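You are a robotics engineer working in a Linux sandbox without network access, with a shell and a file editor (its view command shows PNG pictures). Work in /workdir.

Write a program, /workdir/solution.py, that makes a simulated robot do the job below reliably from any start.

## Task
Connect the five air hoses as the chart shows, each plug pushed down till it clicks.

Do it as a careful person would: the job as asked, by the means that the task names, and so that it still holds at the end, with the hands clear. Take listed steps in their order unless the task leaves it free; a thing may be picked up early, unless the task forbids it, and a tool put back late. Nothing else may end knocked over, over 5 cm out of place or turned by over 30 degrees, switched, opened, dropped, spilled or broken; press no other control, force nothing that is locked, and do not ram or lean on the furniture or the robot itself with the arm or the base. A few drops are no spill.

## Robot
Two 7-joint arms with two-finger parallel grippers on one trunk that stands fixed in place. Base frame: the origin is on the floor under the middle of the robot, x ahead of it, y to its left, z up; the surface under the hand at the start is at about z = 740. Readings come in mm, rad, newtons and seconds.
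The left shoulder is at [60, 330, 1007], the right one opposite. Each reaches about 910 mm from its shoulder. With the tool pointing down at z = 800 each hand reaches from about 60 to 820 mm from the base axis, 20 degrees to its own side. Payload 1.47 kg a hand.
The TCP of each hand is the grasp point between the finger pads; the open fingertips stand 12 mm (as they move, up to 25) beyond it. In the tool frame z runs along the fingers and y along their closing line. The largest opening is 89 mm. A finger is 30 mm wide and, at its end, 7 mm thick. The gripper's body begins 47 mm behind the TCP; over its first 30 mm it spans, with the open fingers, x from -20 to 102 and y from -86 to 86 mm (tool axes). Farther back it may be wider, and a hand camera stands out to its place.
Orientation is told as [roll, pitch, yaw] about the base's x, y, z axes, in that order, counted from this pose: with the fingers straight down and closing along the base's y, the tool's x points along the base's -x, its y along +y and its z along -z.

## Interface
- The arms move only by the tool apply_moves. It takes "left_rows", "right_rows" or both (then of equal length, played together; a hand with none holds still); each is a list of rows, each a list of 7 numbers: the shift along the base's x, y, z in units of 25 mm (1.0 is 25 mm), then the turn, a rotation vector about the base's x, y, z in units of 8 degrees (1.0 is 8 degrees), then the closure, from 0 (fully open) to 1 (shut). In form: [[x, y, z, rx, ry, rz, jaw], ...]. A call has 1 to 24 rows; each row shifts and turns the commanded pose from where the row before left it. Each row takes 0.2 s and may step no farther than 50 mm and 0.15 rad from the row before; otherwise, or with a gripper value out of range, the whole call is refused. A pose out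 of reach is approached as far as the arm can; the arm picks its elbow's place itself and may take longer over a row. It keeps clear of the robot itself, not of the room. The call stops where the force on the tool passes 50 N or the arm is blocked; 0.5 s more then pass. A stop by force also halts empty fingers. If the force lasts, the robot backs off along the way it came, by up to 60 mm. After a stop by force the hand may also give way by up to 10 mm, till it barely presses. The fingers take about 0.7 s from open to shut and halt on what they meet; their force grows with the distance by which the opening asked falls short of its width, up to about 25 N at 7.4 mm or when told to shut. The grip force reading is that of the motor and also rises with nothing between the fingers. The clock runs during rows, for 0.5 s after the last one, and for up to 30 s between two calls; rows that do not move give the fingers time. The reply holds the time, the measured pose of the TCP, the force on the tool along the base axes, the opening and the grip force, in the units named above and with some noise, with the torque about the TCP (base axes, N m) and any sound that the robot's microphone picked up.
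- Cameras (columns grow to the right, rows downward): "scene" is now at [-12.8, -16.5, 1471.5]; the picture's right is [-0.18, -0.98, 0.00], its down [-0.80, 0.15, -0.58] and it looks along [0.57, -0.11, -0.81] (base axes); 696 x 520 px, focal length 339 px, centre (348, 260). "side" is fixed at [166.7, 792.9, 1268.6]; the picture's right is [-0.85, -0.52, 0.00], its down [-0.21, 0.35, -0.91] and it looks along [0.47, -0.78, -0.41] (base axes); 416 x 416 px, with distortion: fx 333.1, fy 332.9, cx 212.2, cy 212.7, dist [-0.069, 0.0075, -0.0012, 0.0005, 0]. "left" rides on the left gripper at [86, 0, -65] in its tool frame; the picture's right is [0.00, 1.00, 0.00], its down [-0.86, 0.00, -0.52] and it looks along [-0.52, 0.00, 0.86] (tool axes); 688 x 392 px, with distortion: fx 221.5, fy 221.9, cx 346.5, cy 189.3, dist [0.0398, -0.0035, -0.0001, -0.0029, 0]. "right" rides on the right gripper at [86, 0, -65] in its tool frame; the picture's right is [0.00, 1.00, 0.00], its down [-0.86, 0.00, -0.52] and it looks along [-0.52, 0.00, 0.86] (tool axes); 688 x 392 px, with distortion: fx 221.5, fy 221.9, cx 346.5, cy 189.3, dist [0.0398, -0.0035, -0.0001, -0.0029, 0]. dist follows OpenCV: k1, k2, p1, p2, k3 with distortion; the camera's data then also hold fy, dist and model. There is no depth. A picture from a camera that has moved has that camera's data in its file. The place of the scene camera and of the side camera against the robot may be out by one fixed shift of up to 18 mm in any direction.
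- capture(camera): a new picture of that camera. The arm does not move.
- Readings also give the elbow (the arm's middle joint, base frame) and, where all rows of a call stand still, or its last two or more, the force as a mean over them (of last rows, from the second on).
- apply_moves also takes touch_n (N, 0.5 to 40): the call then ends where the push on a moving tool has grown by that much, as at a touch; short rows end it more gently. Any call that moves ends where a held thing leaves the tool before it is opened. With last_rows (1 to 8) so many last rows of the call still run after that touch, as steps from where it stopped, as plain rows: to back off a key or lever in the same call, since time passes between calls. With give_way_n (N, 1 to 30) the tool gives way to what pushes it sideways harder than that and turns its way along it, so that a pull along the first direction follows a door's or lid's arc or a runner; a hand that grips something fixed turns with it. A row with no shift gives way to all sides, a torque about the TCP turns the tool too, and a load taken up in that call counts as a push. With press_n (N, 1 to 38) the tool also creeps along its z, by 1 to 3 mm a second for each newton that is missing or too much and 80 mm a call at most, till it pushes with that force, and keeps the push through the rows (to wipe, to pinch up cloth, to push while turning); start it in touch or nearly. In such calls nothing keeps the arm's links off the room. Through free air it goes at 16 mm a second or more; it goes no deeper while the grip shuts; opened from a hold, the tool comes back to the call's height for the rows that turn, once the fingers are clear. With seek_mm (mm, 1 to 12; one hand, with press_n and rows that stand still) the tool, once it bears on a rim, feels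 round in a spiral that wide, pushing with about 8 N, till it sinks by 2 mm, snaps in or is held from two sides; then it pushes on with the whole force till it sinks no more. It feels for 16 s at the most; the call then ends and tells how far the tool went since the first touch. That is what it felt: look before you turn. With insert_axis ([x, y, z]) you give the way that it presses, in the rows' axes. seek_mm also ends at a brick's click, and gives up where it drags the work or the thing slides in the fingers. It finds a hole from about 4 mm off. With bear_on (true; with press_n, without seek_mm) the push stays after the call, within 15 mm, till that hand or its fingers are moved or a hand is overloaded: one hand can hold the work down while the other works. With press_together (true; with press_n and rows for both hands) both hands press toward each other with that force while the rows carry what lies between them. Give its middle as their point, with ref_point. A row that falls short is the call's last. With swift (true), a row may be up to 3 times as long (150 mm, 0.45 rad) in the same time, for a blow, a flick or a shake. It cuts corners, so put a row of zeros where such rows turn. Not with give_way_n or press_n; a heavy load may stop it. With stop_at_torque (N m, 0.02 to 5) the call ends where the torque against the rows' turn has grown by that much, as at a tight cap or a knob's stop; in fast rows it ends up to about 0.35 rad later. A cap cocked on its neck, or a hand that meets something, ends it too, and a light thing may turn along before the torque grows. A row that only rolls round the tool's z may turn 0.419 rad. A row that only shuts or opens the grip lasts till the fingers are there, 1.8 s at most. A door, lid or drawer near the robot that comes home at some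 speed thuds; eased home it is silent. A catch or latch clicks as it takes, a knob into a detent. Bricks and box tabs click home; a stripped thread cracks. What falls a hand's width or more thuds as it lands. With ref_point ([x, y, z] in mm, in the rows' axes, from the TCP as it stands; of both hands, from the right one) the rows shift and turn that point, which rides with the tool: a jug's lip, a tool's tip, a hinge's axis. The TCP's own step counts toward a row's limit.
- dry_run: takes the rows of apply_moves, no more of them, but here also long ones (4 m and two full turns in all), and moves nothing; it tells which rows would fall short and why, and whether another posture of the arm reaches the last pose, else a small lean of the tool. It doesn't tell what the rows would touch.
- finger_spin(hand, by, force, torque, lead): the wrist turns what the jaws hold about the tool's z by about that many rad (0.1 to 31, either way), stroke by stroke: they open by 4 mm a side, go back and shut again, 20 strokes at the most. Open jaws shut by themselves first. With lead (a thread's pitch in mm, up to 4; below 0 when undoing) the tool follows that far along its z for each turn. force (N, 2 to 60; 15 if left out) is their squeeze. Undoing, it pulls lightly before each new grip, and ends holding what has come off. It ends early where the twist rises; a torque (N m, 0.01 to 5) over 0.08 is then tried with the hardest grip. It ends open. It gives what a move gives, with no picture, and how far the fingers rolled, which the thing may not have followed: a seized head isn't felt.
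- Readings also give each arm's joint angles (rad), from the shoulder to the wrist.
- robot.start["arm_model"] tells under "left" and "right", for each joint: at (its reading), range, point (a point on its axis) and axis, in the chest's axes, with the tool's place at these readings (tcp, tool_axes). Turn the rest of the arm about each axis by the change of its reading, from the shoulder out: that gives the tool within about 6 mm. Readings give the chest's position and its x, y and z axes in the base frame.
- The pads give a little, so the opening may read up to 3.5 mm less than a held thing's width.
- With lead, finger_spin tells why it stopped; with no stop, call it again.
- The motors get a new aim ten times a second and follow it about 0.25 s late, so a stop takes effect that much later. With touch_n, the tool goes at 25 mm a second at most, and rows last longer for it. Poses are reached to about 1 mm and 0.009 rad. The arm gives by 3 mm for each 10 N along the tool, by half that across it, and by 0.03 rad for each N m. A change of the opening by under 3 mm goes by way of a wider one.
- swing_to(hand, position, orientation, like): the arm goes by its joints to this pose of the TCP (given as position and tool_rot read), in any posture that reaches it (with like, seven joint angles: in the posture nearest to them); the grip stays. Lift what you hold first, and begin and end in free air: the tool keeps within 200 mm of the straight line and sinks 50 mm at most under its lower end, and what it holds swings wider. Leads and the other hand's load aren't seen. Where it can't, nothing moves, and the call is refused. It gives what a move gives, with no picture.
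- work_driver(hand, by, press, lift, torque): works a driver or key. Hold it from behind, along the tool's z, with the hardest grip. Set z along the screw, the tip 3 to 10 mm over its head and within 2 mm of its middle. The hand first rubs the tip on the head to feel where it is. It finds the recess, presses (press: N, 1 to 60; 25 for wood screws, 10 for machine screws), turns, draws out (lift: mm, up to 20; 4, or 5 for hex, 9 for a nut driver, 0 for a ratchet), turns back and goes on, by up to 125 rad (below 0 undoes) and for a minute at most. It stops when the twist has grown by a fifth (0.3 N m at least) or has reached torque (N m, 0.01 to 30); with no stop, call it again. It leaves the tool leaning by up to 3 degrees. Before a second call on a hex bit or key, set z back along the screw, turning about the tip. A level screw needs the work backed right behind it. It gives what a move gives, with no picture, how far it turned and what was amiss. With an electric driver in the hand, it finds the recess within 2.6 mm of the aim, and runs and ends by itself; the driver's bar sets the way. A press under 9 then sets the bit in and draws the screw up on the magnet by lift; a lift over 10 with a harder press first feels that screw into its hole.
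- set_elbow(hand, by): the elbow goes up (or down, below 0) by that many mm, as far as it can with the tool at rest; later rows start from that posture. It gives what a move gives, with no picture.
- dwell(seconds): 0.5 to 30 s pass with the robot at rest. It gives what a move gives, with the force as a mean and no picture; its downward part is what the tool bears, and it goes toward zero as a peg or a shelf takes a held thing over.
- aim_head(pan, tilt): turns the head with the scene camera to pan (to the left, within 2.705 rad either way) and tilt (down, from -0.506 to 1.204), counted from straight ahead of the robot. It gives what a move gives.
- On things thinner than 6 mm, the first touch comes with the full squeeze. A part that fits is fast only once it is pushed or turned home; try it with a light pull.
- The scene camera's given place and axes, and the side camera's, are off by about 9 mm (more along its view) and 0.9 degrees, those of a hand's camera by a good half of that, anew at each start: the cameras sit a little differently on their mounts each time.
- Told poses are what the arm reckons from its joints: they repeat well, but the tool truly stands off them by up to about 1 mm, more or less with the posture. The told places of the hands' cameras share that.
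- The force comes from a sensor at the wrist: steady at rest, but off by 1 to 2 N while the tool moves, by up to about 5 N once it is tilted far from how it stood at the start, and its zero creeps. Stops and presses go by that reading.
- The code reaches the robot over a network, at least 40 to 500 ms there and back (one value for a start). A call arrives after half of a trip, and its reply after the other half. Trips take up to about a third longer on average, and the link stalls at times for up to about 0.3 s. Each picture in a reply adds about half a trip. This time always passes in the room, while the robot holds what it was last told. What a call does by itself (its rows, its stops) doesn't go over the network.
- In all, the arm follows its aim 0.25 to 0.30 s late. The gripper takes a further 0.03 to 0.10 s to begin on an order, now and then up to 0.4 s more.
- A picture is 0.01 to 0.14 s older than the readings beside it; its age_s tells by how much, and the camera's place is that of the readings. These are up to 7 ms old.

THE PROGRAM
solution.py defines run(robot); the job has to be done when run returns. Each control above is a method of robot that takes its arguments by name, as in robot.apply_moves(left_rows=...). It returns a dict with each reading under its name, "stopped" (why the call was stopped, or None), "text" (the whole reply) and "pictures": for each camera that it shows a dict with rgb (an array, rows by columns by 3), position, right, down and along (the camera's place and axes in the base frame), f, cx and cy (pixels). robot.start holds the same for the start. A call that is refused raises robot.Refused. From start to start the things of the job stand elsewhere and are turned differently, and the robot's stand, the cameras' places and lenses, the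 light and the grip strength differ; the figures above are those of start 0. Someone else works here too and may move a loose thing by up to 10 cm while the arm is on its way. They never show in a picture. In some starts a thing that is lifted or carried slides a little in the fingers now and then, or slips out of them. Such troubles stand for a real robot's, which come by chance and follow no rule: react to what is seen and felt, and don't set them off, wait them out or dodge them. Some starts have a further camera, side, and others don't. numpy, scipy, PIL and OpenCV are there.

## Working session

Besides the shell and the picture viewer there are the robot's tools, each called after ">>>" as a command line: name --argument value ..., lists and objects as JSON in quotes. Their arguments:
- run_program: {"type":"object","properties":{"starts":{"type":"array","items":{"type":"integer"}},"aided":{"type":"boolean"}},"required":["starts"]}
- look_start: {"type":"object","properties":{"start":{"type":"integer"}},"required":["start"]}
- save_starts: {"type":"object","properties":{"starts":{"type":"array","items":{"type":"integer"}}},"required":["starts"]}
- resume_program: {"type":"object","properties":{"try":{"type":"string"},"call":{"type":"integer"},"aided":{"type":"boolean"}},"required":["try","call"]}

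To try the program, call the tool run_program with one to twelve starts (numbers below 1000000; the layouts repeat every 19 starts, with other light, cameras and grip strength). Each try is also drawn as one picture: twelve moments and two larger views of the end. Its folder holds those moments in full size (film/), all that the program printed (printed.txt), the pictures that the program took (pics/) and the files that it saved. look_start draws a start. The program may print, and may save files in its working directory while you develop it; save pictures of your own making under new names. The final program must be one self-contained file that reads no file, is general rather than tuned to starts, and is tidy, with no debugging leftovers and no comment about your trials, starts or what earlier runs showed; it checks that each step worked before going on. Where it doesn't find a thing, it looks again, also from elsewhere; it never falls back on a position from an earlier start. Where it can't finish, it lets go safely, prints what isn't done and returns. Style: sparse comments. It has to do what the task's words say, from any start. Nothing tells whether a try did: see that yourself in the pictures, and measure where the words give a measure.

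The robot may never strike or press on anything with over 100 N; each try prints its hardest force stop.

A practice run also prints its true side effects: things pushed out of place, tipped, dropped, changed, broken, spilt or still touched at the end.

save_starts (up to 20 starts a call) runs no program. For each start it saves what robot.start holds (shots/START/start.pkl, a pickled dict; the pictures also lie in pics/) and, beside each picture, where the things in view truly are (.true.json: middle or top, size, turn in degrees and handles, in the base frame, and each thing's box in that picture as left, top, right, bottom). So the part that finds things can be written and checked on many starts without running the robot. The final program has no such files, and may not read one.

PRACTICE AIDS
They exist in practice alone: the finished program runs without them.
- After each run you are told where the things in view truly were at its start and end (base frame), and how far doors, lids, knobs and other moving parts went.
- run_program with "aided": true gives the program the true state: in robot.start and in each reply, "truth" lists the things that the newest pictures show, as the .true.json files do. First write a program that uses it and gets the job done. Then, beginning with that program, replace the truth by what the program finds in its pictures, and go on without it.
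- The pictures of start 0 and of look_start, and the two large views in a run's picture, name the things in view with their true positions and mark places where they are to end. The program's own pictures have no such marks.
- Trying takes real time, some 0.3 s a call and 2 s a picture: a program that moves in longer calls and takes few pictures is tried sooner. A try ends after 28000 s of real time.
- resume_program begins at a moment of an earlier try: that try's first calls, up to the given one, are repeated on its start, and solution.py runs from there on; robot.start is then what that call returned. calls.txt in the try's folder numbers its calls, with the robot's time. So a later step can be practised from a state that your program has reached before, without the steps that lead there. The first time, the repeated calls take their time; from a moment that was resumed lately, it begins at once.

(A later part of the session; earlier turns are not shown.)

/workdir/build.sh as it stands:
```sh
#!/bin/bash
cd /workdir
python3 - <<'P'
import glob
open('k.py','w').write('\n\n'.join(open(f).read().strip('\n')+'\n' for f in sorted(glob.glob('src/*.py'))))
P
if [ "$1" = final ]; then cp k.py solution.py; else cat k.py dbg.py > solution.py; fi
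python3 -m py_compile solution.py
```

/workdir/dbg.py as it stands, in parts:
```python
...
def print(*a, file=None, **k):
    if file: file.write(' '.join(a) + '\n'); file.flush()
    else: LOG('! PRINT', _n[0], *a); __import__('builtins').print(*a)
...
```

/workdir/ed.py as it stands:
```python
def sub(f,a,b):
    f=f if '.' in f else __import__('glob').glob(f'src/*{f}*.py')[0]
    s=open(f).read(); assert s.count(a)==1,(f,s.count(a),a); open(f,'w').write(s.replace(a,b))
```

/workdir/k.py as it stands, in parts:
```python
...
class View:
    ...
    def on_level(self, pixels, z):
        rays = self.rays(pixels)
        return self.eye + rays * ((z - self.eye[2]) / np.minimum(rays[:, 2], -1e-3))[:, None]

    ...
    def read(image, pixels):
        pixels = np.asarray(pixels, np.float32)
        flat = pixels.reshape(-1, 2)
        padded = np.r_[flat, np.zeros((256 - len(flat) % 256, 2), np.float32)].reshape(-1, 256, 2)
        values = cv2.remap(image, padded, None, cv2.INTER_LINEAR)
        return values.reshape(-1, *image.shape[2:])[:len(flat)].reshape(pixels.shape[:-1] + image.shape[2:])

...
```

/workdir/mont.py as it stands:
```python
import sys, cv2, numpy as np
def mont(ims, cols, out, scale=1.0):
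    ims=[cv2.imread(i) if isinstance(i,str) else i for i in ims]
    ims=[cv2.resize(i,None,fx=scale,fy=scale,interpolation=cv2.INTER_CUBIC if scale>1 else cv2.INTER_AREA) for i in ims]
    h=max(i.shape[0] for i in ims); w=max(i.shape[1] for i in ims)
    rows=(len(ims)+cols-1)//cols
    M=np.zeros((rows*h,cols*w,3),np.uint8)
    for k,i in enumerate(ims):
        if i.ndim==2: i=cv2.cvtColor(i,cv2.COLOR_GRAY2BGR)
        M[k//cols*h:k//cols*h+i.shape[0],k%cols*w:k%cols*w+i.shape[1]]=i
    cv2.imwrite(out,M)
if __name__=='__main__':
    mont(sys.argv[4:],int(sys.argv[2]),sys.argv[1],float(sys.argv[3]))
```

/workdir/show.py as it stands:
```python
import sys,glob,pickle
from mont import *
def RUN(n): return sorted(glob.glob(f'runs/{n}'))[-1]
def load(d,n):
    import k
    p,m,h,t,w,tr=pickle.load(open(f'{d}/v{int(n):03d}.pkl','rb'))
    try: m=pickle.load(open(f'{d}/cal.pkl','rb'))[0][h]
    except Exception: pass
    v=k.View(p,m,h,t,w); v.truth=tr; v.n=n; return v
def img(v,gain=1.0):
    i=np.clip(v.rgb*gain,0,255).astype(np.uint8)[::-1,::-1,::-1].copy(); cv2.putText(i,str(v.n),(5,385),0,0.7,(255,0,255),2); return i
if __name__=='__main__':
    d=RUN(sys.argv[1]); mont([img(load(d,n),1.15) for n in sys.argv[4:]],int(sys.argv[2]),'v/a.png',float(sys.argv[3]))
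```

```bash
cd /workdir; cat > seats.py <<'P'
import re,sys,glob,numpy as np
from ast import literal_eval as E
allv=len(sys.argv)>2
N=0;C={};F=[]
for d in sorted(glob.glob(f'runs/{int(sys.argv[1]):03d}_*')):
    n=int(d.split('start')[1]); Ls=open(d+'/log.txt').read().split('\n')
    for i,l in enumerate(Ls):
        if l.startswith('PLAN'): st=re.search(r'(\(.*?\))',l)[1].replace(' ','')
        if l.startswith('> seat'):
            out=[];j=i-1; fm=0
            while not Ls[j].startswith('< seat'):
                x=Ls[j]; j+=1
                if x.startswith('>'): 
                    if 'seat' not in x: out.append('|'+x[2])
                    continue
                A=re.findall(r'\[[^\]]*\]',x); f=E(A[3]); h=re.search(r' h (\[[^\]]*\])',x); t=re.search(r'\]t(\d+)',x); fm=max(fm,f[2])
                out.append(f"{'~' if re.search(r' 8 [47] ',x) else ''}{E(h[1])[2] if h else -1:.0f}:{f[2]:.0f}N{'t'+t[1] if t else ''}{'S' if 'snap' in x else ''}")
            s=' '.join(out); N+=1; key=('seek' if '~' in s else 'direct','regrip' if '|g' in s else '',Ls[j][7:]); C[key]=C.get(key,0)+1; F.append(fm)
            if allv or '|g' in s or '|h' in s: print(n,l.split()[2],st,s,Ls[j][7:])
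print(N,C,np.percentile(F,[50,90,100]))
P
python3 seats.py 8 all; tail -qn1 runs/008*/log.txt
```

```text
10 69 (0,0) 33:-0Nt2 22:4Nt1 ~13:-1Nt3S |p 13:-0Nt3 True
10 91 (0,0) 32:-1Nt21 26:0Nt23 ~16:8Nt53 |p 13:11Nt59 11:10Nt65 10:12Nt67 8:13Nt69 8:18Nt69 8:21Nt70 8:25Nt70 8:28Nt70 8:14Nt70 |g 8:-0Nt71 9:3Nt72 9:4Nt75 |p 9:12Nt74 9:17Nt74 9:21Nt74 9:25Nt74 9:28Nt74 9:33Nt74 9:14Nt74 |h 9:2Nt75 False
10 154 (0,0) 32:-0Nt0 21:-2Nt1 ~14:5Nt3 |p 14:9Nt2 14:12Nt2 12:15Nt2S 12:8Nt2 True
10 183 (0,0) 32:-2Nt2 20:2Nt2 |p 17:2Nt2 17:5Nt1 16:7Nt2 15:10Nt1 11:8Nt1S 11:3Nt1 True
10 228 (0,-5) 32:-1Nt1 20:-0Nt0 |p 20:3Nt0 17:3Nt1 16:6Nt0 16:9Nt0 15:11Nt1 11:11Nt0S 11:6Nt1 True
10 256 (0,0) 32:-1Nt2 21:3Nt2 ~13:-0Nt2S |p 13:-1Nt2 True
10 278 (-25,0) 33:-1Nt2 21:-0Nt1 |p 20:4Nt1 18:5Nt1 17:7Nt1 16:9Nt2 16:12Nt2 12:10Nt2S 12:6Nt1 True
10 306 (0,0) 32:-1Nt1 21:-0Nt1 ~12:0Nt4S |p 12:-0Nt4 True
10 328 (0,0) 32:-1Nt1 20:-2Nt1 |p 20:2Nt1 19:4Nt1 17:7Nt1 17:9Nt1 13:8Nt1S 13:4Nt1 True
10 357 (0,0) 32:-0Nt1 20:4Nt1 |p 18:3Nt2 17:5Nt2 17:7Nt2 16:10Nt1 15:12Nt1 11:10Nt1S 11:6Nt1 True
10 384 (0,0) 32:-0Nt1 21:4Nt1 |p 18:5Nt1 17:7Nt2 17:10Nt3 16:12Nt3 12:10Nt3S 12:6Nt2 True
17 67 (0,0) 32:0Nt1 22:0Nt3 ~10:-0Nt1S |p 10:-1Nt1 True
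17 89 (0,0) 32:0Nt10 29:1Nt12 ~24:1Nt3 ~17:1Nt3S |p 17:1Nt3 True
17 115 (0,0) 32:0Nt1 24:0Nt1 ~14:8Nt3 |p 12:9Nt2S 12:5Nt1 True
17 138 (0,0) 32:0Nt2 23:0Nt2 ~12:-0Nt2S |p 12:-1Nt2 True
17 163 (0,0) 31:0Nt1 25:0Nt2 ~14:-0Nt3S |p 14:-0Nt3 True
17 187 (-25,0) 32:-0Nt1 25:0Nt2 ~18:1Nt2 |p 18:5Nt3 18:8Nt3 17:10Nt4 16:14Nt5 14:13Nt5 12:14Nt4S 12:9Nt3 True
17 217 (0,0) 32:0Nt1 22:1Nt2 ~15:1Nt1 |p 15:4Nt2 15:8Nt2 15:10Nt2 14:12Nt2 10:10Nt1S 10:6Nt1 True
17 244 (0,0) 32:0Nt6 21:1Nt5 ~12:0Nt3S |p 12:0Nt3 True
17 286 (0,0) 34:0Nt1 23:1Nt1 ~20:7Nt1 |p 20:9Nt1 20:12Nt1 20:15Nt2 19:17Nt2 9:11Nt3 7:16Nt3S 7:8Nt3 True
17 314 (0,0) 32:0Nt2 19:-1Nt2 |p 19:3Nt1 18:5Nt1 17:7Nt2 17:10Nt3 16:12Nt3 13:11Nt3S 13:6Nt2 True
2 85 (0,-5) 32:-0Nt5 20:4Nt3 |p 18:4Nt3 18:5Nt3 17:7Nt2 16:10Nt2 16:11Nt2 12:10Nt1S 12:6Nt1 True
2 114 (-25,0) 33:0Nt3 23:1Nt4 ~18:1Nt6 |p 18:4Nt7 18:7Nt7 18:10Nt7 17:12Nt5 15:14Nt3 11:13Nt2S 11:7Nt1 True
2 143 (0,0) 33:1Nt1 21:2Nt0 ~12:2Nt6S |p 12:1Nt6 True
2 165 (0,0) 32:0Nt1 21:3Nt1 |p 18:4Nt1 17:7Nt1 16:9Nt0 16:11Nt0 11:10Nt1S 11:5Nt1 True
2 194 (0,0) 32:-1Nt1 21:3Nt0 |p 18:3Nt1 18:4Nt1 17:6Nt2 17:9Nt3 16:10Nt3 12:9Nt2S 12:5Nt2 True
2 223 (-50,0) 32:0Nt2 21:1Nt2 |p 20:5Nt3 18:5Nt3 17:8Nt3 17:10Nt4 16:13Nt6 16:15Nt5 12:14Nt3S 12:7Nt2 True
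2 253 (0,0) 31:-1Nt1 24:0Nt1 ~16:0Nt1 |p 16:4Nt1 16:7Nt3 16:9Nt3 15:11Nt3 15:12Nt3 11:12Nt2S 11:7Nt2 True
2 281 (0,0) 32:-0Nt8 22:-0Nt6 ~14:8Nt2 |p 14:10Nt5 13:14Nt6 13:16Nt6S 12:8Nt6 True
2 352 (0,0) 32:-1Nt1 22:-1Nt1 ~16:-1Nt3 |p 16:3Nt3 16:6Nt3 15:9Nt2 14:11Nt2 10:10Nt1S 10:6Nt1 True
2 398 (0,0) 32:-1Nt3 24:-1Nt4 ~19:-0Nt6 |p 19:3Nt6 19:6Nt6 18:9Nt6 18:10Nt6 14:9Nt3S 12:3Nt1 True
9 67 (0,0) 32:-0Nt1 20:2Nt0 |p 19:5Nt1 19:8Nt1 18:10Nt2 17:11Nt2 14:10Nt3S 14:6Nt2 True
9 93 (0,0) 32:-1Nt1 24:-0Nt1 ~17:0Nt2 |p 18:4Nt4 18:6Nt3 17:10Nt3 17:12Nt4 13:11Nt4S 13:5Nt3 True
9 122 (0,0) 32:-0Nt1 21:0Nt1 ~13:0Nt6S |p 13:0Nt6 True
9 146 (0,0) 32:-1Nt7 22:-0Nt8 ~12:9Nt3 |p 11:12Nt6 11:16Nt7 10:19Nt8S 10:7Nt8 True
9 197 (0,0) 32:0Nt1 20:4Nt1 |p 18:4Nt0 17:6Nt0 16:9Nt0 16:11Nt1 11:9Nt1S 11:5Nt0 True
9 238 (-50,5) 33:0Nt3 26:1Nt3 ~18:1Nt2 |p 18:5Nt1 18:8Nt4 18:10Nt3 17:12Nt4 14:12Nt4S 13:7Nt2 True
9 287 (0,0) 32:-0Nt1 22:0Nt1 ~16:0Nt0 |p 16:4Nt2 16:7Nt2 16:10Nt4 15:12Nt4 11:10Nt3S 11:6Nt3 True
9 314 (25,0) 32:-0Nt3 22:4Nt3 ~13:0Nt3S |p 13:-0Nt3 True
9 336 (0,0) 32:-0Nt4 28:1Nt3 ~22:0Nt12 ~18:6Nt9 |p 18:8Nt5 17:10Nt3 16:12Nt3 12:10Nt2S 12:6Nt2 True
9 363 (0,0) 33:-0Nt3 24:-0Nt4 ~13:-0Nt4S |p 13:-0Nt4 True
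41 {('seek', '', 'True'): 27, ('seek', 'regrip', 'False'): 1, ('direct', '', 'True'): 13} [11.  15.1 32.6]
END real 1413.49 cpu 34.94 calls 407
END real 1142.56 cpu 32.39 calls 338
END real 1310.21 cpu 36.26 calls 422
END real 1247.69 cpu 34.87 calls 382
```

```bash
cd /workdir && ./L 8 10 78 96 | cut -c1-220; ./L 8 10 115 135 | cut -c1-220; grep LOOK runs/008_start10/log.txt | awk '{printf $1" "}' | cut -c1-200; python3 show.py 008_start10 2 0.8 77 79 84 86 2>&1 | tail -1
```

```text
79 ap r [582.9,-249.0,970.0] F[-0.1,0.3,-0.4] w 88.40
< find_ends Plug([533.8,-179.2,750.6] way -152 dip 19 m 0.97) err 1
81 sw r [549.4,-170.9,970.0] F[0.8,1.2,-0.9] w 88.40
PLAN right Grasp (0, 0) Plug([533.8,-179.2,750.6] way -152 dip 19 m 0.97) cost 7.01 7.01 [[569,-160,824,-166,62],[602,-142,832,-180,90],[677,-142,817,-180,90]] tail [536.3,-177.9,751.6]
> take 82 yellow['4']
83 ap r [516.3,-91.6,850.1] F[0.7,0.9,-0.6] w 59.60
85 ap r [546.5,-173.1,822.7] F[0.7,1.1,-0.8] w 59.60
87 ap r [548.5,-170.6,801.9] F[0.9,1.2,-0.7] w 26.40
88 ap r [548.8,-170.5,772.6] F[1.0,1.1,-0.1] w 26.40 y[532.0,-179.0,748.0]t90 ih[-1.5,0.6,28.5] 8
89 ap r [549.0,-170.6,772.6] F[0.9,1.1,0.2] w 16.00 y[532.0,-178.0,748.0]t90 ih[-1.9,1.5,28.3]
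< take Plug([533.4,-179.1,750.8] way -151 dip 20 m 0.98) err 2 held [-0.7,-0.0,25.5]
90 ap r [662.3,-142.3,837.8] F[-0.8,-1.1,-0.7] w 16.00 y[680.0,-141.0,812.0]t20 ih[-2.3,1.3,28.8]
91 ap r [662.8,-141.8,824.7] F[-0.6,-1.0,-0.8] w 16.00 y[680.0,-141.0,799.0]t21 ih[-2.2,0.8,28.4] h [-0.0,0.1,31.5] T [110.0,-130.0,70.0]
> seat 91
92 ap r [663.6,-141.5,818.8] F[0.3,-1.6,0.4] w 16.00 y[680.0,-141.0,794.0]t23 ih[-1.8,0.6,27.2] 5 h [0.9,0.4,25.7] T [130.0,-150.0,80.0]  TOUCH
93 ap r [659.1,-144.0,808.6] F[2.0,-4.7,7.5] w 15.60 y[672.0,-144.0,788.0]t53 ih[-0.9,0.1,21.8] 8 4 h [-3.3,-2.1,15.7] T [20.0,-220.0,100.0]
> push 93
94 ap r [661.6,-142.0,806.5] F[-1.2,-6.3,10.9] w 16.00 y[673.0,-142.0,786.0]t59 ih[-0.1,-0.1,20.9] h [-1.2,0.0,13.4] T [-40.0,-70.0,110.0]
95 ap r [663.5,-141.0,803.8] F[0.2,-4.6,10.3] w 15.60 y[675.0,-141.0,785.0]t65 ih[-1.1,-0.0,19.5] h [0.7,1.0,10.7] T [30.0,-70.0,100.0]
96 ap r [663.6,-140.8,802.6] F[2.5,-2.6,11.7] w 15.60 y[675.0,-141.0,784.0]t67 ih[-1.0,-0.3,19.3] h [0.9,1.3,9.5] T [70.0,-140.0,80.0]
115 ap r [549.1,-170.4,792.9] F[1.1,1.5,-0.2] w 15.60 y[536.0,-178.0,776.0]t144 ih[0.1,-0.4,20.1]
116 ap r [549.5,-170.1,781.8] F[0.1,0.6,2.7] w 15.60 y[537.0,-177.0,765.0]t142 ih[-0.6,-0.0,19.5] 6  TOUCH
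! PRINT 116 yellow hose: the plug did not click
117 ap r [549.1,-170.6,781.3] F[0.7,1.3,-0.7] w 26.80 y[531.0,-178.0,748.0]t90 ih[-6.5,2.3,35.7]
118 ap r [549.0,-170.8,969.3] F[0.6,1.0,-1.3] w 26.80
> find_ends 118 yellow['4']
120 ap r [527.5,-81.3,970.8] F[0.1,0.3,-0.5] w 88.80
123 ap r [527.5,-242.7,969.0] F[-0.3,0.5,-0.6] w 88.80
< find_ends Plug([530.0,-177.3,748.0] way -157 dip 0 m 0.97) err 1
NOPLAN 125.48 180
125 sw r [536.3,-174.2,969.4] F[-0.2,0.4,-0.5] w 88.80
PLAN right Pinch (-4, 0) Plug([530.0,-177.3,748.0] way -157 dip 0 m 0.97) cost 103.84 103.84 [[571,38,788,-208,57],[571,38,785,-208,57]] tail [567.0,40.1,750.0]
> shift 126 yellow['4']
> take 126 yellow['4']
127 ap r [465.8,-111.9,834.9] F[-0.2,0.5,-0.5] w 59.60
129 ap r [506.6,-187.8,804.7] F[-0.1,0.2,-0.3] w 59.60
131 ap r [535.8,-173.6,795.9] F[0.1,0.2,-0.4] w 26.80
132 ap r [536.5,-174.6,765.9] F[-0.1,0.2,-0.6] w 26.80 y[531.0,-177.0,748.0]t90 ih[4.4,-0.0,15.4] 8
133 ap r [536.7,-174.6,766.1] F[0.0,0.1,-0.4] w 15.60 y[531.0,-177.0,748.0]t90 ih[4.6,0.1,15.6]
< take Plug([530.0,-177.0,748.4] way -157 dip 5 m 0.96) err 1 held [-0.0,0.0,16.9]
134 ap r [570.5,39.1,802.1] F[-0.3,0.0,-0.6] w 16.00 y[565.0,42.0,784.0]t90 ih[4.5,-0.0,15.6]
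135 ap r [570.7,38.8,766.9] F[-0.2,0.3,-0.7] w 16.00 y[565.0,42.0,749.0]t90 ih[4.8,0.2,15.4] 5
2 4 9 12 15 18 19 22 25 30 33 36 39 40 43 46 49 52 55 61 63 77 80 84 86 121 124 128 130 140 143 147 149 165 168 171 175 177 195 198 202 204 214 217 221 223 241 244 248 250 264 267 271 273 291 294 298 
FileNotFoundError: [Errno 2] No such file or directory: 'runs/008_start10/v079.pkl'
```

```bash
cd /workdir && python3 show.py 008_start10 2 0.8 77 80 84 86; python3 - <<'P'
from show import *
for n in (77,80,84,86): print([t for t in load('runs/008_start10',n).truth if t[0]=='y'])
P
for a in "17 89" "2 281" "9 146" "17 244"; do set -- $a; echo "== $a"; ./L 8 $1 $(( $2 - 5 )) $(( $2 - 1 )) | grep -v '^>' | cut -c1-200; done
```

```text
[('y', [744.0, -55.0, 777.0], 3), ('y', [535.0, -179.0, 750.0], 73)]
[('y', [744.0, -55.0, 777.0], 3), ('y', [535.0, -179.0, 750.0], 73)]
[('y', [744.0, -55.0, 777.0], 3), ('y', [535.0, -179.0, 750.0], 73)]
[('y', [744.0, -55.0, 777.0], 3), ('y', [535.0, -179.0, 750.0], 73)]
== 17 89
85 ap l [557.7,-54.9,807.2] F[0.4,-0.1,-0.2] w 26.40
86 ap l [557.4,-54.6,776.4] F[-0.1,-0.3,-0.4] w 26.40 y[541.0,-61.0,750.0]t73 ih[0.6,-2.8,29.0] 8
87 ap l [557.6,-54.7,776.9] F[-0.1,-0.1,-0.2] w 16.10 y[540.0,-59.0,750.0]t72 ih[1.0,-0.5,29.8]
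< take Plug([543.9,-58.3,753.4] way -168 dip 28 m 0.99) err 1 held [-0.8,-0.0,24.4]
88 ap l [664.2,-42.0,837.7] F[-0.5,0.1,0.4] w 16.10 y[679.0,-43.0,809.0]t10 ih[1.6,-0.9,29.6]
== 2 281
277 ap l [582.3,0.4,809.2] F[-0.6,-0.1,-0.5] w 26.90
278 ap l [580.9,0.5,778.8] F[-0.3,0.2,-0.5] w 26.90 r[573.0,-10.0,752.0]t66 ih[-1.6,-0.5,27.3] 8
279 ap l [580.8,0.6,778.7] F[-0.5,-0.3,-0.4] w 16.00 r[573.0,-9.0,753.0]t66 ih[-1.8,0.1,26.0]
< take Plug([573.6,-9.8,754.5] way -129 dip 31 m 0.99) err 1 held [-1.1,-0.0,24.8]
280 ap l [664.3,51.0,838.7] F[-0.8,-0.2,-0.6] w 16.00 r[680.0,51.0,814.0]t8 ih[-1.3,0.0,26.7]
== 9 146
142 ap l [552.3,81.4,806.4] F[0.5,-0.2,0.5] w 26.50
143 ap l [552.3,81.0,777.0] F[0.7,0.2,0.6] w 26.50 g[544.0,88.0,752.0]t68 ih[-4.1,-0.1,24.6] 8
144 ap l [552.4,80.9,777.1] F[0.8,0.3,0.3] w 15.70 g[545.0,89.0,752.0]t68 ih[-4.1,1.3,24.7]
< take Plug([542.0,90.3,753.3] way 139 dip 28 m 0.97) err 2 held [-0.8,0.0,24.9]
145 ap l [664.1,147.1,837.5] F[0.6,0.2,-0.5] w 15.70 g[682.0,148.0,816.0]t7 ih[-5.0,1.0,25.3]
== 17 244
240 ap l [585.5,-2.8,808.9] F[0.3,-0.2,0.1] w 26.80
241 ap l [584.2,-3.4,779.5] F[0.0,0.1,0.1] w 26.80 r[577.0,-13.0,753.0]t63 ih[-2.0,0.3,26.6] 8
242 ap l [584.2,-3.4,779.5] F[0.3,-0.1,-0.1] w 16.10 r[578.0,-13.0,753.0]t63 ih[-2.5,-0.5,26.3]
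< take Plug([577.8,-13.4,754.5] way -126 dip 32 m 0.99) err 1 held [-1.5,-0.0,25.1]
243 ap l [663.6,51.3,837.8] F[-0.4,0.3,0.2] w 16.10 r[680.0,51.0,814.0]t6 ih[-2.4,-0.4,26.4]
```

View /workdir/v/a.png

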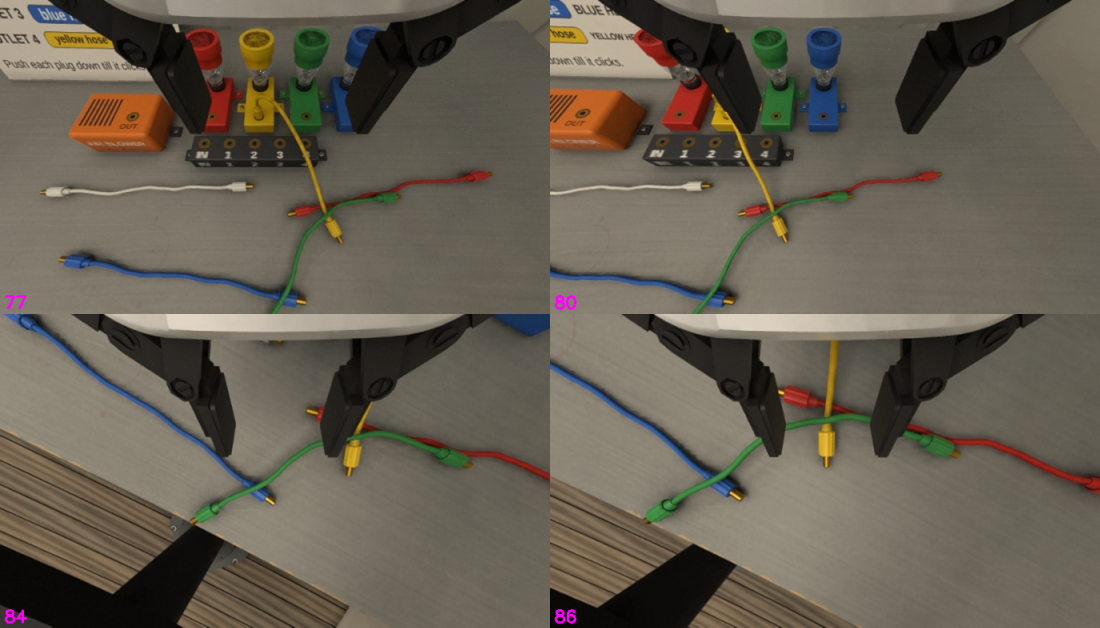

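```bash
cd /workdir && cat > edge.py <<'P'
import glob,pickle,sys,numpy as np
Fs=pickle.load(open('Fs.pkl','rb'))
for r in sys.argv[1:]:
  for d in sorted(glob.glob(f'runs/{int(r):03d}_*')):
    n=int(d.split('start')[1]); F=Fs[n%19]; best=(0,); first=0
    for f in sorted(glob.glob(d+'/v*.pkl')):
        for t in pickle.load(open(f,'rb'))[5]:
            u=t[1][0]-F[0]; k=int(f[-7:-4])
            if k<50: first=min(first,u)
            if u<best[0]: best=(u,t[0],k,t[1][2])
    print(d[5:],round(first),best,end=' | ')
P
python3 edge.py 7 8; python3 - <<'P'
from show import *
import k
v=load('runs/008_start10',86)
# edge points picked in the flipped 0.8 picture
for x,y in ((550,470),(660,520),(860,625)):
    px=np.array([687-(x-550)/0.8,391-(y-314)/0.8]); print(v.on_level(px[None],740).round())
P
```

```text
007_start0 -253 (np.float64(-351.0), 'r', 207, 688.0) | 007_start1 -252 (np.float64(-252.0), 'b', 2, 748.0) | 007_start10 -280 (np.float64(-283.0), 'g', 70, 748.0) | 007_start11 -234 (np.float64(-249.0), 'w', 286, 748.0) | 007_start2 -266 (np.float64(-266.0), 'r', 2, 748.0) | 007_start3 -223 (np.float64(-268.0), 'r', 228, 748.0) | 007_start4 -169 (np.float64(-234.0), 'y', 73, 748.0) | 007_start5 -238 (np.float64(-241.0), 'g', 161, 749.0) | 007_start6 -233 (np.float64(-233.0), 'b', 2, 748.0) | 007_start7 -230 (np.float64(-230.0), 'r', 2, 748.0) | 007_start8 -255 (np.float64(-255.0), 'r', 2, 748.0) | 007_start9 -205 (np.float64(-209.0), 'y', 196, 748.0) | 008_start10 -280 (np.float64(-284.0), 'g', 77, 750.0) | 008_start17 -228 (np.float64(-228.0), 'r', 2, 748.0) | 008_start2 -266 (np.float64(-266.0), 'r', 2, 748.0) | 008_start9 -205 (np.float64(-233.0), 'b', 177, 748.0) | [[374.  60. 740.]]
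[[376. -57. 740.]]
[[ 372. -311.  740.]]
```

```bash
cd /workdir && python3 - <<'P'
from ed import sub
sub('seat','self.load > 32 or self.height < 8:','self.load > 25 or self.height < 6.5:')
P
./build.sh; cat > ends.py <<'P'
import re,sys,glob
for d in sorted(glob.glob(f'runs/{int(sys.argv[1]):03d}_*')):
    t=open(d+'/log.txt').read()
    print(d[9:],'shifts',t.count('> shift'),'thuds',t.count('thud'),'refused',t.count('REFUSED'),t.strip().split('\n')[-1][4:],[l[8:].replace(' hose: the','') for l in t.split('\n') if l.startswith('! PRINT')])
P
```

```text
(no output)
```

>>> run_program --starts '[190,191,193,194,195,196,197,198,201,204,205,208]' --aided true

```text
start 190: the program ran to its end; ended at 662 s after 375 calls; force stops 0; side effects: none; picture: runs/009_start190/film.png
truly, at the start (base frame, mm): white air hose middle [556.0, 119.0, 744.0]; white hose plug middle [561.0, 274.0, 748.0], turned 178.0 degrees; white hose plug middle [551.0, -37.0, 748.0], turned 178.0 degrees; green air hose middle [578.0, -290.0, 744.0]; green hose plug middle [566.0, -135.0, 748.0], turned -176.0 degrees; green hose plug middle [589.0, -445.0, 748.0], turned -176.0 degrees; red air hose middle [512.0, -330.0, 744.0]; red hose plug middle [513.0, -175.0, 748.0], turned 180.0 degrees; red hose plug middle [510.0, -486.0, 748.0], turned 180.0 degrees; blue air hose middle [426.0, 40.0, 744.0]; blue hose plug middle [477.0, 187.0, 748.0], turned 161.0 degrees; blue hose plug middle [375.0, -107.0, 748.0], turned 161.0 degrees; yellow air hose middle [463.0, -207.0, 744.0]; yellow hose plug middle [454.0, -52.0, 748.0], turned -176.0 degrees; yellow hose plug middle [472.0, -362.0, 748.0], turned -176.0 degrees
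truly, at the end (base frame, mm): white air hose middle [652.0, 44.0, 876.0]; white hose plug middle [665.0, 113.0, 810.0], turned -29.0 degrees; white hose plug middle [628.0, -8.0, 782.0], turned -168.0 degrees; green air hose middle [656.0, -131.0, 855.0]; green hose plug middle [628.0, -54.0, 782.0], turned 144.0 degrees; green hose plug middle [695.0, -200.0, 777.0], turned -112.0 degrees; red air hose middle [665.0, -58.0, 860.0]; red hose plug middle [695.0, -10.0, 776.0], turned -22.0 degrees; red hose plug middle [628.0, -100.0, 782.0], turned 45.0 degrees; blue air hose middle [656.0, -222.0, 854.0]; blue hose plug middle [628.0, -146.0, 782.0], turned 89.0 degrees; blue hose plug middle [695.0, -295.0, 776.0], turned -159.0 degrees; yellow air hose middle [668.0, -135.0, 858.0]; yellow hose plug middle [695.0, -105.0, 777.0], turned -22.0 degrees; yellow hose plug middle [628.0, -192.0, 782.0], turned 50.0 degrees
white hose: the hand did not get to the plug
white hose: the hand did not get to the plug
white hose: the hand did not get to the plug

start 191: the program ran to its end; ended at 670 s after 326 calls; force stops 0; side effects: none; picture: runs/009_start191/film.png
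truly, at the start (base frame, mm): white air hose middle [512.0, 252.0, 744.0]; white hose plug middle [505.0, 408.0, 748.0], turned -177.0 degrees; white hose plug middle [519.0, 97.0, 748.0], turned -177.0 degrees; green air hose middle [509.0, -178.0, 744.0]; green hose plug middle [505.0, -22.0, 748.0], turned -179.0 degrees; green hose plug middle [512.0, -333.0, 748.0], turned -178.0 degrees; red air hose middle [461.0, -183.0, 744.0]; red hose plug middle [444.0, -29.0, 748.0], turned -173.0 degrees; red hose plug middle [478.0, -338.0, 748.0], turned -174.0 degrees; blue air hose middle [353.0, 161.0, 744.0]; blue hose plug middle [380.0, 315.0, 748.0], turned 170.0 degrees; blue hose plug middle [326.0, 8.0, 748.0], turned 170.0 degrees; yellow air hose middle [389.0, -1.0, 744.0]; yellow hose plug middle [401.0, 155.0, 748.0], turned 176.0 degrees; yellow hose plug middle [377.0, -156.0, 748.0], turned 176.0 degrees
truly, at the end (base frame, mm): white air hose middle [603.0, 194.0, 876.0]; white hose plug middle [616.0, 263.0, 811.0], turned -30.0 degrees; white hose plug middle [579.0, 142.0, 782.0], turned -167.0 degrees; green air hose middle [605.0, 17.0, 854.0]; green hose plug middle [578.0, 96.0, 783.0], turned 146.0 degrees; green hose plug middle [645.0, -50.0, 776.0], turned -120.0 degrees; red air hose middle [614.0, 91.0, 860.0]; red hose plug middle [645.0, 140.0, 776.0], turned -23.0 degrees; red hose plug middle [579.0, 50.0, 782.0], turned 58.0 degrees; blue air hose middle [607.0, -72.0, 854.0]; blue hose plug middle [578.0, 4.0, 783.0], turned 94.0 degrees; blue hose plug middle [645.0, -145.0, 776.0], turned -161.0 degrees; yellow air hose middle [621.0, 13.0, 857.0]; yellow hose plug middle [645.0, 45.0, 776.0], turned -18.0 degrees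; yellow hose plug middle [578.0, -42.0, 783.0], turned 58.0 degrees

start 193: the program ran to its end; ended at 575 s after 334 calls; force stops 0; side effects: none; picture: runs/009_start193/film.png
truly, at the start (base frame, mm): white air hose middle [565.0, 165.0, 744.0]; white hose plug middle [578.0, 320.0, 748.0], turned 175.0 degrees; white hose plug middle [550.0, 10.0, 748.0], turned 175.0 degrees; green air hose middle [578.0, -245.0, 744.0]; green hose plug middle [547.0, -93.0, 748.0], turned -168.0 degrees; green hose plug middle [609.0, -398.0, 748.0], turned -168.0 degrees; red air hose middle [467.0, -144.0, 745.0]; red hose plug middle [405.0, -1.0, 749.0], turned -7.0 degrees; red hose plug middle [525.0, -288.0, 748.0], turned -158.0 degrees; blue air hose middle [433.0, 25.0, 744.0]; blue hose plug middle [461.0, 178.0, 748.0], turned 170.0 degrees; blue hose plug middle [406.0, -128.0, 748.0], turned 0.0 degrees; yellow air hose middle [475.0, -42.0, 745.0]; yellow hose plug middle [476.0, 114.0, 748.0], turned 179.0 degrees; yellow hose plug middle [472.0, -197.0, 748.0], turned -20.0 degrees
truly, at the end (base frame, mm): white air hose middle [645.0, 100.0, 876.0]; white hose plug middle [628.0, 42.0, 783.0], turned -30.0 degrees; white hose plug middle [666.0, 163.0, 811.0], turned -150.0 degrees; green air hose middle [656.0, -83.0, 854.0]; green hose plug middle [628.0, -4.0, 782.0], turned 152.0 degrees; green hose plug middle [695.0, -150.0, 776.0], turned -120.0 degrees; red air hose middle [665.0, -9.0, 860.0]; red hose plug middle [696.0, 40.0, 776.0], turned -31.0 degrees; red hose plug middle [629.0, -50.0, 782.0], turned 57.0 degrees; blue air hose middle [659.0, -172.0, 854.0]; blue hose plug middle [628.0, -96.0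, 782.0], turned 61.0 degrees; blue hose plug middle [695.0, -245.0, 776.0], turned -157.0 degrees; yellow air hose middle [670.0, -86.0, 857.0]; yellow hose plug middle [695.0, -55.0, 776.0], turned -38.0 degrees; yellow hose plug middle [628.0, -142.0, 782.0], turned 75.0 degrees

start 194: the program ran to its end; ended at 618 s after 339 calls; force stops 0; side effects: none; picture: runs/009_start194/film.png
truly, at the start (base frame, mm): white air hose middle [562.0, 314.0, 744.0]; white hose plug middle [555.0, 469.0, 748.0], turned -178.0 degrees; white hose plug middle [567.0, 158.0, 748.0], turned -178.0 degrees; green air hose middle [582.0, -116.0, 744.0]; green hose plug middle [565.0, 38.0, 748.0], turned -174.0 degrees; green hose plug middle [599.0, -271.0, 748.0], turned -174.0 degrees; red air hose middle [506.0, -124.0, 744.0]; red hose plug middle [496.0, 32.0, 748.0], turned -176.0 degrees; red hose plug middle [516.0, -279.0, 748.0], turned -176.0 degrees; blue air hose middle [494.0, 295.0, 744.0]; blue hose plug middle [461.0, 447.0, 748.0], turned -168.0 degrees; blue hose plug middle [528.0, 143.0, 748.0], turned -168.0 degrees; yellow air hose middle [472.0, -24.0, 744.0]; yellow hose plug middle [485.0, 131.0, 748.0], turned 176.0 degrees; yellow hose plug middle [459.0, -179.0, 748.0], turned 176.0 degrees
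truly, at the end (base frame, mm): white air hose middle [654.0, 244.0, 876.0]; white hose plug middle [666.0, 313.0, 811.0], turned -28.0 degrees; white hose plug middle [629.0, 192.0, 782.0], turned -147.0 degrees; green air hose middle [655.0, 67.0, 854.0]; green hose plug middle [628.0, 146.0, 782.0], turned 148.0 degrees; green hose plug middle [695.0, 0.0, 776.0], turned -118.0 degrees; red air hose middle [665.0, 142.0, 860.0]; red hose plug middle [695.0, 190.0, 776.0], turned -13.0 degrees; red hose plug middle [629.0, 100.0, 783.0], turned 37.0 degrees; blue air hose middle [657.0, -22.0, 854.0]; blue hose plug middle [628.0, 54.0, 782.0], turned 66.0 degrees; blue hose plug middle [695.0, -95.0, 776.0], turned -167.0 degrees; yellow air hose middle [669.0, 65.0, 857.0]; yellow hose plug middle [695.0, 95.0, 776.0], turned -22.0 degrees; yellow hose plug middle [628.0, 8.0, 783.0], turned 60.0 degrees

start 195: the program ran to its end; ended at 528 s after 336 calls; force stops 0; side effects: none; picture: runs/009_start195/film.png
truly, at the start (base frame, mm): white air hose middle [500.0, 180.0, 744.0]; white hose plug middle [497.0, 336.0, 748.0], turned -179.0 degrees; white hose plug middle [503.0, 25.0, 748.0], turned -179.0 degrees; green air hose middle [357.0, -142.0, 746.0]; green hose plug middle [349.0, 12.0, 749.0], turned 2.0 degrees; green hose plug middle [340.0, -297.0, 748.0], turned 172.0 degrees; red air hose middle [425.0, -219.0, 744.0]; red hose plug middle [457.0, -66.0, 748.0], turned 168.0 degrees; red hose plug middle [393.0, -371.0, 748.0], turned 168.0 degrees; blue air hose middle [395.0, 97.0, 744.0]; blue hose plug middle [446.0, 244.0, 748.0], turned -17.0 degrees; blue hose plug middle [344.0, -51.0, 748.0],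 turned 155.0 degrees; yellow air hose middle [392.0, 14.0, 747.0]; yellow hose plug middle [375.0, 169.0, 748.0], turned -155.0 degrees; yellow hose plug middle [390.0, -141.0, 748.0], turned -4.0 degrees
truly, at the end (base frame, mm): white air hose middle [599.0, 143.0, 877.0]; white hose plug middle [615.0, 213.0, 811.0], turned -23.0 degrees; white hose plug middle [578.0, 92.0, 783.0], turned 151.0 degrees; green air hose middle [600.0, -37.0, 852.0]; green hose plug middle [578.0, 46.0, 782.0], turned 171.0 degrees; green hose plug middle [645.0, -100.0, 777.0], turned -152.0 degrees; red air hose middle [611.0, 45.0, 860.0]; red hose plug middle [645.0, 90.0, 776.0], turned -21.0 degrees; red hose plug middle [578.0, 0.0, 783.0], turned 48.0 degrees; blue air hose middle [610.0, -121.0, 854.0]; blue hose plug middle [578.0, -46.0, 782.0], turned 54.0 degrees; blue hose plug middle [645.0, -195.0, 776.0], turned -155.0 degrees; yellow air hose middle [622.0, -38.0, 858.0]; yellow hose plug middle [645.0, -5.0, 776.0], turned -42.0 degrees; yellow hose plug middle [578.0, -92.0, 782.0], turned 91.0 degrees

start 196: the program ran to its end; ended at 577 s after 363 calls; force stops 0; side effects: none; picture: runs/009_start196/film.png
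truly, at the start (base frame, mm): white air hose middle [573.0, 80.0, 744.0]; white hose plug middle [595.0, 234.0, 748.0], turned 172.0 degrees; white hose plug middle [550.0, -74.0, 748.0], turned 172.0 degrees; green air hose middle [574.0, -319.0, 744.0]; green hose plug middle [545.0, -166.0, 748.0], turned -170.0 degrees; green hose plug middle [601.0, -472.0, 748.0], turned -169.0 degrees; red air hose middle [486.0, -292.0, 744.0]; red hose plug middle [495.0, -136.0, 748.0], turned 178.0 degrees; red hose plug middle [477.0, -447.0, 748.0], turned -3.0 degrees; blue air hose middle [440.0, 2.0, 744.0]; blue hose plug middle [485.0, 151.0, 748.0], turned 163.0 degrees; blue hose plug middle [395.0, -147.0, 748.0], turned 163.0 degrees; yellow air hose middle [478.0, -122.0, 747.0]; yellow hose plug middle [466.0, 31.0, 748.0], turned -1.0 degrees; yellow hose plug middle [518.0, -272.0, 748.0], turned -140.0 degrees
truly, at the end (base frame, mm): white air hose middle [653.0, 43.0, 876.0]; white hose plug middle [665.0, 113.0, 810.0], turned -31.0 degrees; white hose plug middle [629.0, -8.0, 782.0], turned -171.0 degrees; green air hose middle [668.0, -126.0, 855.0]; green hose plug middle [628.0, -54.0, 782.0], turned 68.0 degrees; green hose plug middle [695.0, -200.0, 776.0], turned -123.0 degrees; red air hose middle [666.0, -59.0, 861.0]; red hose plug middle [695.0, -10.0, 776.0], turned -25.0 degrees; red hose plug middle [629.0, -100.0, 783.0], turned 59.0 degrees; blue air hose middle [662.0, -220.0, 854.0]; blue hose plug middle [629.0, -146.0, 782.0], turned 60.0 degrees; blue hose plug middle [695.0, -295.0, 776.0], turned -152.0 degrees; yellow air hose middle [673.0, -130.0, 856.0]; yellow hose plug middle [628.0, -192.0, 782.0], turned 83.0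 degrees; yellow hose plug middle [695.0, -105.0, 776.0], turned -141.0 degrees

start 197: the program ran to its end; ended at 771 s after 414 calls; force stops 0; side effects: none; picture: runs/009_start197/film.png
truly, at the start (base frame, mm): white air hose middle [612.0, 150.0, 744.0]; white hose plug middle [607.0, 305.0, 748.0], turned -178.0 degrees; white hose plug middle [617.0, -6.0, 748.0], turned -179.0 degrees; green air hose middle [611.0, -256.0, 744.0]; green hose plug middle [610.0, -100.0, 748.0], turned -180.0 degrees; green hose plug middle [610.0, -411.0, 748.0], turned -180.0 degrees; red air hose middle [476.0, -142.0, 744.0]; red hose plug middle [448.0, 11.0, 748.0], turned -169.0 degrees; red hose plug middle [504.0, -295.0, 748.0], turned -169.0 degrees; blue air hose middle [523.0, 166.0, 744.0]; blue hose plug middle [508.0, 320.0, 748.0], turned -175.0 degrees; blue hose plug middle [537.0, 11.0, 748.0], turned 7.0 degrees; yellow air hose middle [531.0, 25.0, 747.0]; yellow hose plug middle [603.0, 159.0, 749.0], turned 162.0 degrees; yellow hose plug middle [500.0, -126.0, 748.0], turned -4.0 degrees
truly, at the end (base frame, mm): white air hose middle [703.0, 92.0, 876.0]; white hose plug middle [715.0, 162.0, 810.0], turned -15.0 degrees; white hose plug middle [679.0, 41.0, 782.0], turned -148.0 degrees; green air hose middle [702.0, -89.0, 852.0]; green hose plug middle [678.0, -4.0, 782.0], turned 125.0 degrees; green hose plug middle [745.0, -150.0, 777.0], turned -120.0 degrees; red air hose middle [713.0, -11.0, 860.0]; red hose plug middle [745.0, 40.0, 776.0], turned -19.0 degrees; red hose plug middle [679.0, -50.0, 782.0], turned 50.0 degrees; blue air hose middle [709.0, -173.0, 854.0]; blue hose plug middle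 [678.0, -96.0, 782.0], turned 54.0 degrees; blue hose plug middle [745.0, -245.0, 776.0], turned -159.0 degrees; yellow air hose middle [720.0, -87.0, 858.0]; yellow hose plug middle [745.0, -55.0, 777.0], turned -42.0 degrees; yellow hose plug middle [678.0, -142.0, 782.0], turned 104.0 degrees
white hose: the hand did not get to the plug
white hose: the hand did not get to the plug
white hose: the fingers did not close on the plug alone

start 198: the program ran to its end; ended at 653 s after 343 calls; force stops 0; side effects: none; picture: runs/009_start198/film.png
truly, at the start (base frame, mm): white air hose middle [616.0, 253.0, 744.0]; white hose plug middle [627.0, 408.0, 748.0], turned 176.0 degrees; white hose plug middle [604.0, 98.0, 748.0], turned 176.0 degrees; green air hose middle [621.0, -195.0, 744.0]; green hose plug middle [596.0, -42.0, 748.0], turned -171.0 degrees; green hose plug middle [646.0, -349.0, 748.0], turned -170.0 degrees; red air hose middle [469.0, -52.0, 744.0]; red hose plug middle [423.0, 97.0, 748.0], turned 13.0 degrees; red hose plug middle [516.0, -200.0, 748.0], turned -163.0 degrees; blue air hose middle [506.0, 238.0, 744.0]; blue hose plug middle [458.0, 386.0, 748.0], turned -162.0 degrees; blue hose plug middle [555.0, 91.0, 748.0], turned -162.0 degrees; yellow air hose middle [478.0, 50.0, 746.0]; yellow hose plug middle [487.0, 205.0, 748.0], turned 2.0 degrees; yellow hose plug middle [452.0, -103.0, 748.0], turned -171.0 degrees
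truly, at the end (base frame, mm): white air hose middle [704.0, 193.0, 876.0]; white hose plug middle [715.0, 263.0, 810.0], turned -33.0 degrees; white hose plug middle [679.0, 142.0, 782.0], turned -146.0 degrees; green air hose middle [704.0, 17.0, 854.0]; green hose plug middle [678.0, 96.0, 783.0], turned 145.0 degrees; green hose plug middle [745.0, -50.0, 776.0], turned -119.0 degrees; red air hose middle [713.0, 91.0, 860.0]; red hose plug middle [745.0, 140.0, 776.0], turned -23.0 degrees; red hose plug middle [679.0, 50.0, 783.0], turned 56.0 degrees; blue air hose middle [708.0, -71.0, 854.0]; blue hose plug middle [678.0, 4.0, 782.0], turned 96.0 degrees; blue hose plug middle [746.0, -145.0, 777.0], turned -176.0 degrees; yellow air hose middle [719.0, 15.0, 857.0]; yellow hose plug middle [745.0, 45.0, 776.0], turned -20.0 degrees; yellow hose plug middle [678.0, -42.0, 783.0], turned 81.0 degrees

start 201: the program ran to its end; ended at 670 s after 377 calls; force stops 0; side effects: none; picture: runs/009_start201/film.png
truly, at the start (base frame, mm): white air hose middle [519.0, 291.0, 744.0]; white hose plug middle [516.0, 446.0, 748.0], turned -179.0 degrees; white hose plug middle [520.0, 135.0, 748.0], turned -179.0 degrees; green air hose middle [513.0, -91.0, 744.0]; green hose plug middle [499.0, 64.0, 748.0], turned -175.0 degrees; green hose plug middle [527.0, -246.0, 748.0], turned -174.0 degrees; red air hose middle [354.0, -64.0, 744.0]; red hose plug middle [344.0, 91.0, 748.0], turned -176.0 degrees; red hose plug middle [364.0, -219.0, 748.0], turned -176.0 degrees; blue air hose middle [414.0, 268.0, 744.0]; blue hose plug middle [385.0, 421.0, 748.0], turned -168.0 degrees; blue hose plug middle [443.0, 116.0, 748.0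], turned -169.0 degrees; yellow air hose middle [417.0, 189.0, 747.0]; yellow hose plug middle [416.0, 345.0, 748.0], turned -160.0 degrees; yellow hose plug middle [418.0, 33.0, 748.0], turned 1.0 degrees
truly, at the end (base frame, mm): white air hose middle [601.0, 244.0, 876.0]; white hose plug middle [616.0, 313.0, 811.0], turned -13.0 degrees; white hose plug middle [578.0, 192.0, 782.0], turned 145.0 degrees; green air hose middle [619.0, 75.0, 855.0]; green hose plug middle [578.0, 146.0, 782.0], turned 65.0 degrees; green hose plug middle [645.0, 1.0, 776.0], turned -120.0 degrees; red air hose middle [615.0, 141.0, 860.0]; red hose plug middle [645.0, 190.0, 776.0], turned -18.0 degrees; red hose plug middle [578.0, 100.0, 782.0], turned 53.0 degrees; blue air hose middle [614.0, -20.0, 855.0]; blue hose plug middle [579.0, 54.0, 782.0], turned 67.0 degrees; blue hose plug middle [646.0, -95.0, 777.0], turned -170.0 degrees; yellow air hose middle [624.0, 69.0, 857.0]; yellow hose plug middle [578.0, 8.0, 782.0], turned 54.0 degrees; yellow hose plug middle [645.0, 95.0, 776.0], turned -119.0 degrees

start 204: the program ran to its end; ended at 531 s after 347 calls; force stops 0; side effects: none; picture: runs/009_start204/film.png
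truly, at the start (base frame, mm): white air hose middle [512.0, 162.0, 744.0]; white hose plug middle [510.0, 318.0, 748.0], turned -179.0 degrees; white hose plug middle [513.0, 7.0, 748.0], turned -179.0 degrees; green air hose middle [529.0, -238.0, 744.0]; green hose plug middle [518.0, -83.0, 748.0], turned -176.0 degrees; green hose plug middle [539.0, -393.0, 748.0], turned -176.0 degrees; red air hose middle [390.0, -139.0, 744.0]; red hose plug middle [347.0, 11.0, 748.0], turned 19.0 degrees; red hose plug middle [436.0, -287.0, 748.0], turned -164.0 degrees; blue air hose middle [408.0, 44.0, 747.0]; blue hose plug middle [462.0, 189.0, 748.0], turned -19.0 degrees; blue hose plug middle [341.0, -97.0, 748.0], turned 172.0 degrees; yellow air hose middle [404.0, 21.0, 744.0]; yellow hose plug middle [380.0, 174.0, 748.0], turned 3.0 degrees; yellow hose plug middle [430.0, -131.0, 748.0], turned -170.0 degrees
truly, at the end (base frame, mm): white air hose middle [614.0, 99.0, 871.0]; white hose plug middle [615.0, 163.0, 810.0], turned -25.0 degrees; white hose plug middle [578.0, 42.0, 782.0], turned -21.0 degrees; green air hose middle [610.0, -78.0, 857.0]; green hose plug middle [579.0, -4.0, 783.0], turned 169.0 degrees; green hose plug middle [645.0, -150.0, 777.0], turned -114.0 degrees; red air hose middle [615.0, -8.0, 860.0]; red hose plug middle [645.0, 40.0, 776.0], turned -22.0 degrees; red hose plug middle [579.0, -50.0, 782.0], turned 44.0 degrees; blue air hose middle [606.0, -172.0, 854.0]; blue hose plug middle [578.0, -96.0, 782.0], turned 92.0 degrees; blue hose plug middle [645.0, -245.0, 776.0], turned -170.0 degrees; yellow air hose middle [616.0, -84.0, 856.0]; yellow hose plug middle [645.0, -55.0, 776.0], turned -33.0 degrees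; yellow hose plug middle [578.0, -143.0, 783.0], turned 101.0 degrees

start 205: the program ran to its end; ended at 538 s after 328 calls; force stops 0; side effects: none; picture: runs/009_start205/film.png
truly, at the start (base frame, mm): white air hose middle [556.0, 278.0, 744.0]; white hose plug middle [549.0, 433.0, 748.0], turned -177.0 degrees; white hose plug middle [562.0, 122.0, 748.0], turned -177.0 degrees; green air hose middle [506.0, -98.0, 747.0]; green hose plug middle [441.0, 43.0, 748.0], turned 24.0 degrees; green hose plug middle [565.0, -242.0, 748.0], turned -160.0 degrees; red air hose middle [497.0, -107.0, 744.0]; red hose plug middle [512.0, 48.0, 748.0], turned -4.0 degrees; red hose plug middle [499.0, -262.0, 748.0], turned -171.0 degrees; blue air hose middle [488.0, 317.0, 744.0]; blue hose plug middle [482.0, 473.0, 748.0], turned -178.0 degrees; blue hose plug middle [495.0, 162.0, 748.0], turned -178.0 degrees; yellow air hose middle [459.0, 99.0, 751.0]; yellow hose plug middle [474.0, 251.0, 748.0], turned 1.0 degrees; yellow hose plug middle [394.0, -36.0, 749.0], turned 154.0 degrees
truly, at the end (base frame, mm): white air hose middle [652.0, 243.0, 876.0]; white hose plug middle [666.0, 313.0, 810.0], turned -22.0 degrees; white hose plug middle [629.0, 192.0, 782.0], turned 152.0 degrees; green air hose middle [665.0, 74.0, 855.0]; green hose plug middle [629.0, 146.0, 782.0], turned 121.0 degrees; green hose plug middle [695.0, 0.0, 776.0], turned -127.0 degrees; red air hose middle [666.0, 140.0, 860.0]; red hose plug middle [695.0, 190.0, 776.0], turned -20.0 degrees; red hose plug middle [629.0, 100.0, 782.0], turned 49.0 degrees; blue air hose middle [657.0, -21.0, 855.0]; blue hose plug middle [629.0, 54.0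, 782.0], turned 92.0 degrees; blue hose plug middle [694.0, -95.0, 777.0], turned -148.0 degrees; yellow air hose middle [670.0, 67.0, 856.0]; yellow hose plug middle [628.0, 8.0, 782.0], turned 146.0 degrees; yellow hose plug middle [695.0, 95.0, 777.0], turned -162.0 degrees

start 208: the program ran to its end; ended at 649 s after 382 calls; force stops 0; side effects: none; picture: runs/009_start208/film.png
truly, at the start (base frame, mm): white air hose middle [489.0, -7.0, 748.0]; white hose plug middle [521.0, 145.0, 749.0], turned -107.0 degrees; white hose plug middle [456.0, -159.0, 749.0], turned -100.0 degrees; green air hose middle [602.0, -296.0, 746.0]; green hose plug middle [604.0, -141.0, 748.0], turned 180.0 degrees; green hose plug middle [600.0, -452.0, 749.0], turned -100.0 degrees; red air hose middle [593.0, -360.0, 744.0]; red hose plug middle [563.0, -208.0, 748.0], turned -169.0 degrees; red hose plug middle [621.0, -513.0, 748.0], turned -169.0 degrees; blue air hose middle [510.0, 92.0, 744.0]; blue hose plug middle [483.0, 245.0, 748.0], turned -169.0 degrees; blue hose plug middle [537.0, -61.0, 748.0], turned -170.0 degrees; yellow air hose middle [484.0, -124.0, 744.0]; yellow hose plug middle [446.0, 27.0, 748.0], turned 15.0 degrees; yellow hose plug middle [523.0, -275.0, 748.0], turned -166.0 degrees
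truly, at the end (base frame, mm): white air hose middle [701.0, 44.0, 876.0]; white hose plug middle [715.0, 113.0, 810.0], turned -24.0 degrees; white hose plug middle [679.0, -8.0, 782.0], turned 144.0 degrees; green air hose middle [711.0, -132.0, 857.0]; green hose plug middle [678.0, -55.0, 783.0], turned 79.0 degrees; green hose plug middle [745.0, -200.0, 777.0], turned -114.0 degrees; red air hose middle [717.0, -48.0, 860.0]; red hose plug middle [678.0, -100.0, 782.0], turned 90.0 degrees; blue air hose middle [706.0, -221.0, 854.0]; blue hose plug middle [678.0, -146.0, 783.0], turned 100.0 degrees; blue hose plug middle [745.0, -295.0, 777.0], turned -158.0 degrees; yellow air hose middle [722.0, -142.0, 857.0]; yellow hose plug middle [745.0, -105.0, 776.0], turned -19.0 degrees; yellow hose plug middle [678.0, -192.0, 782.0], turned 92.0 degrees
red hose: the fingers met something beside the plug
red hose: the fingers met something beside the plug
red hose: the fingers met something beside the plug
```

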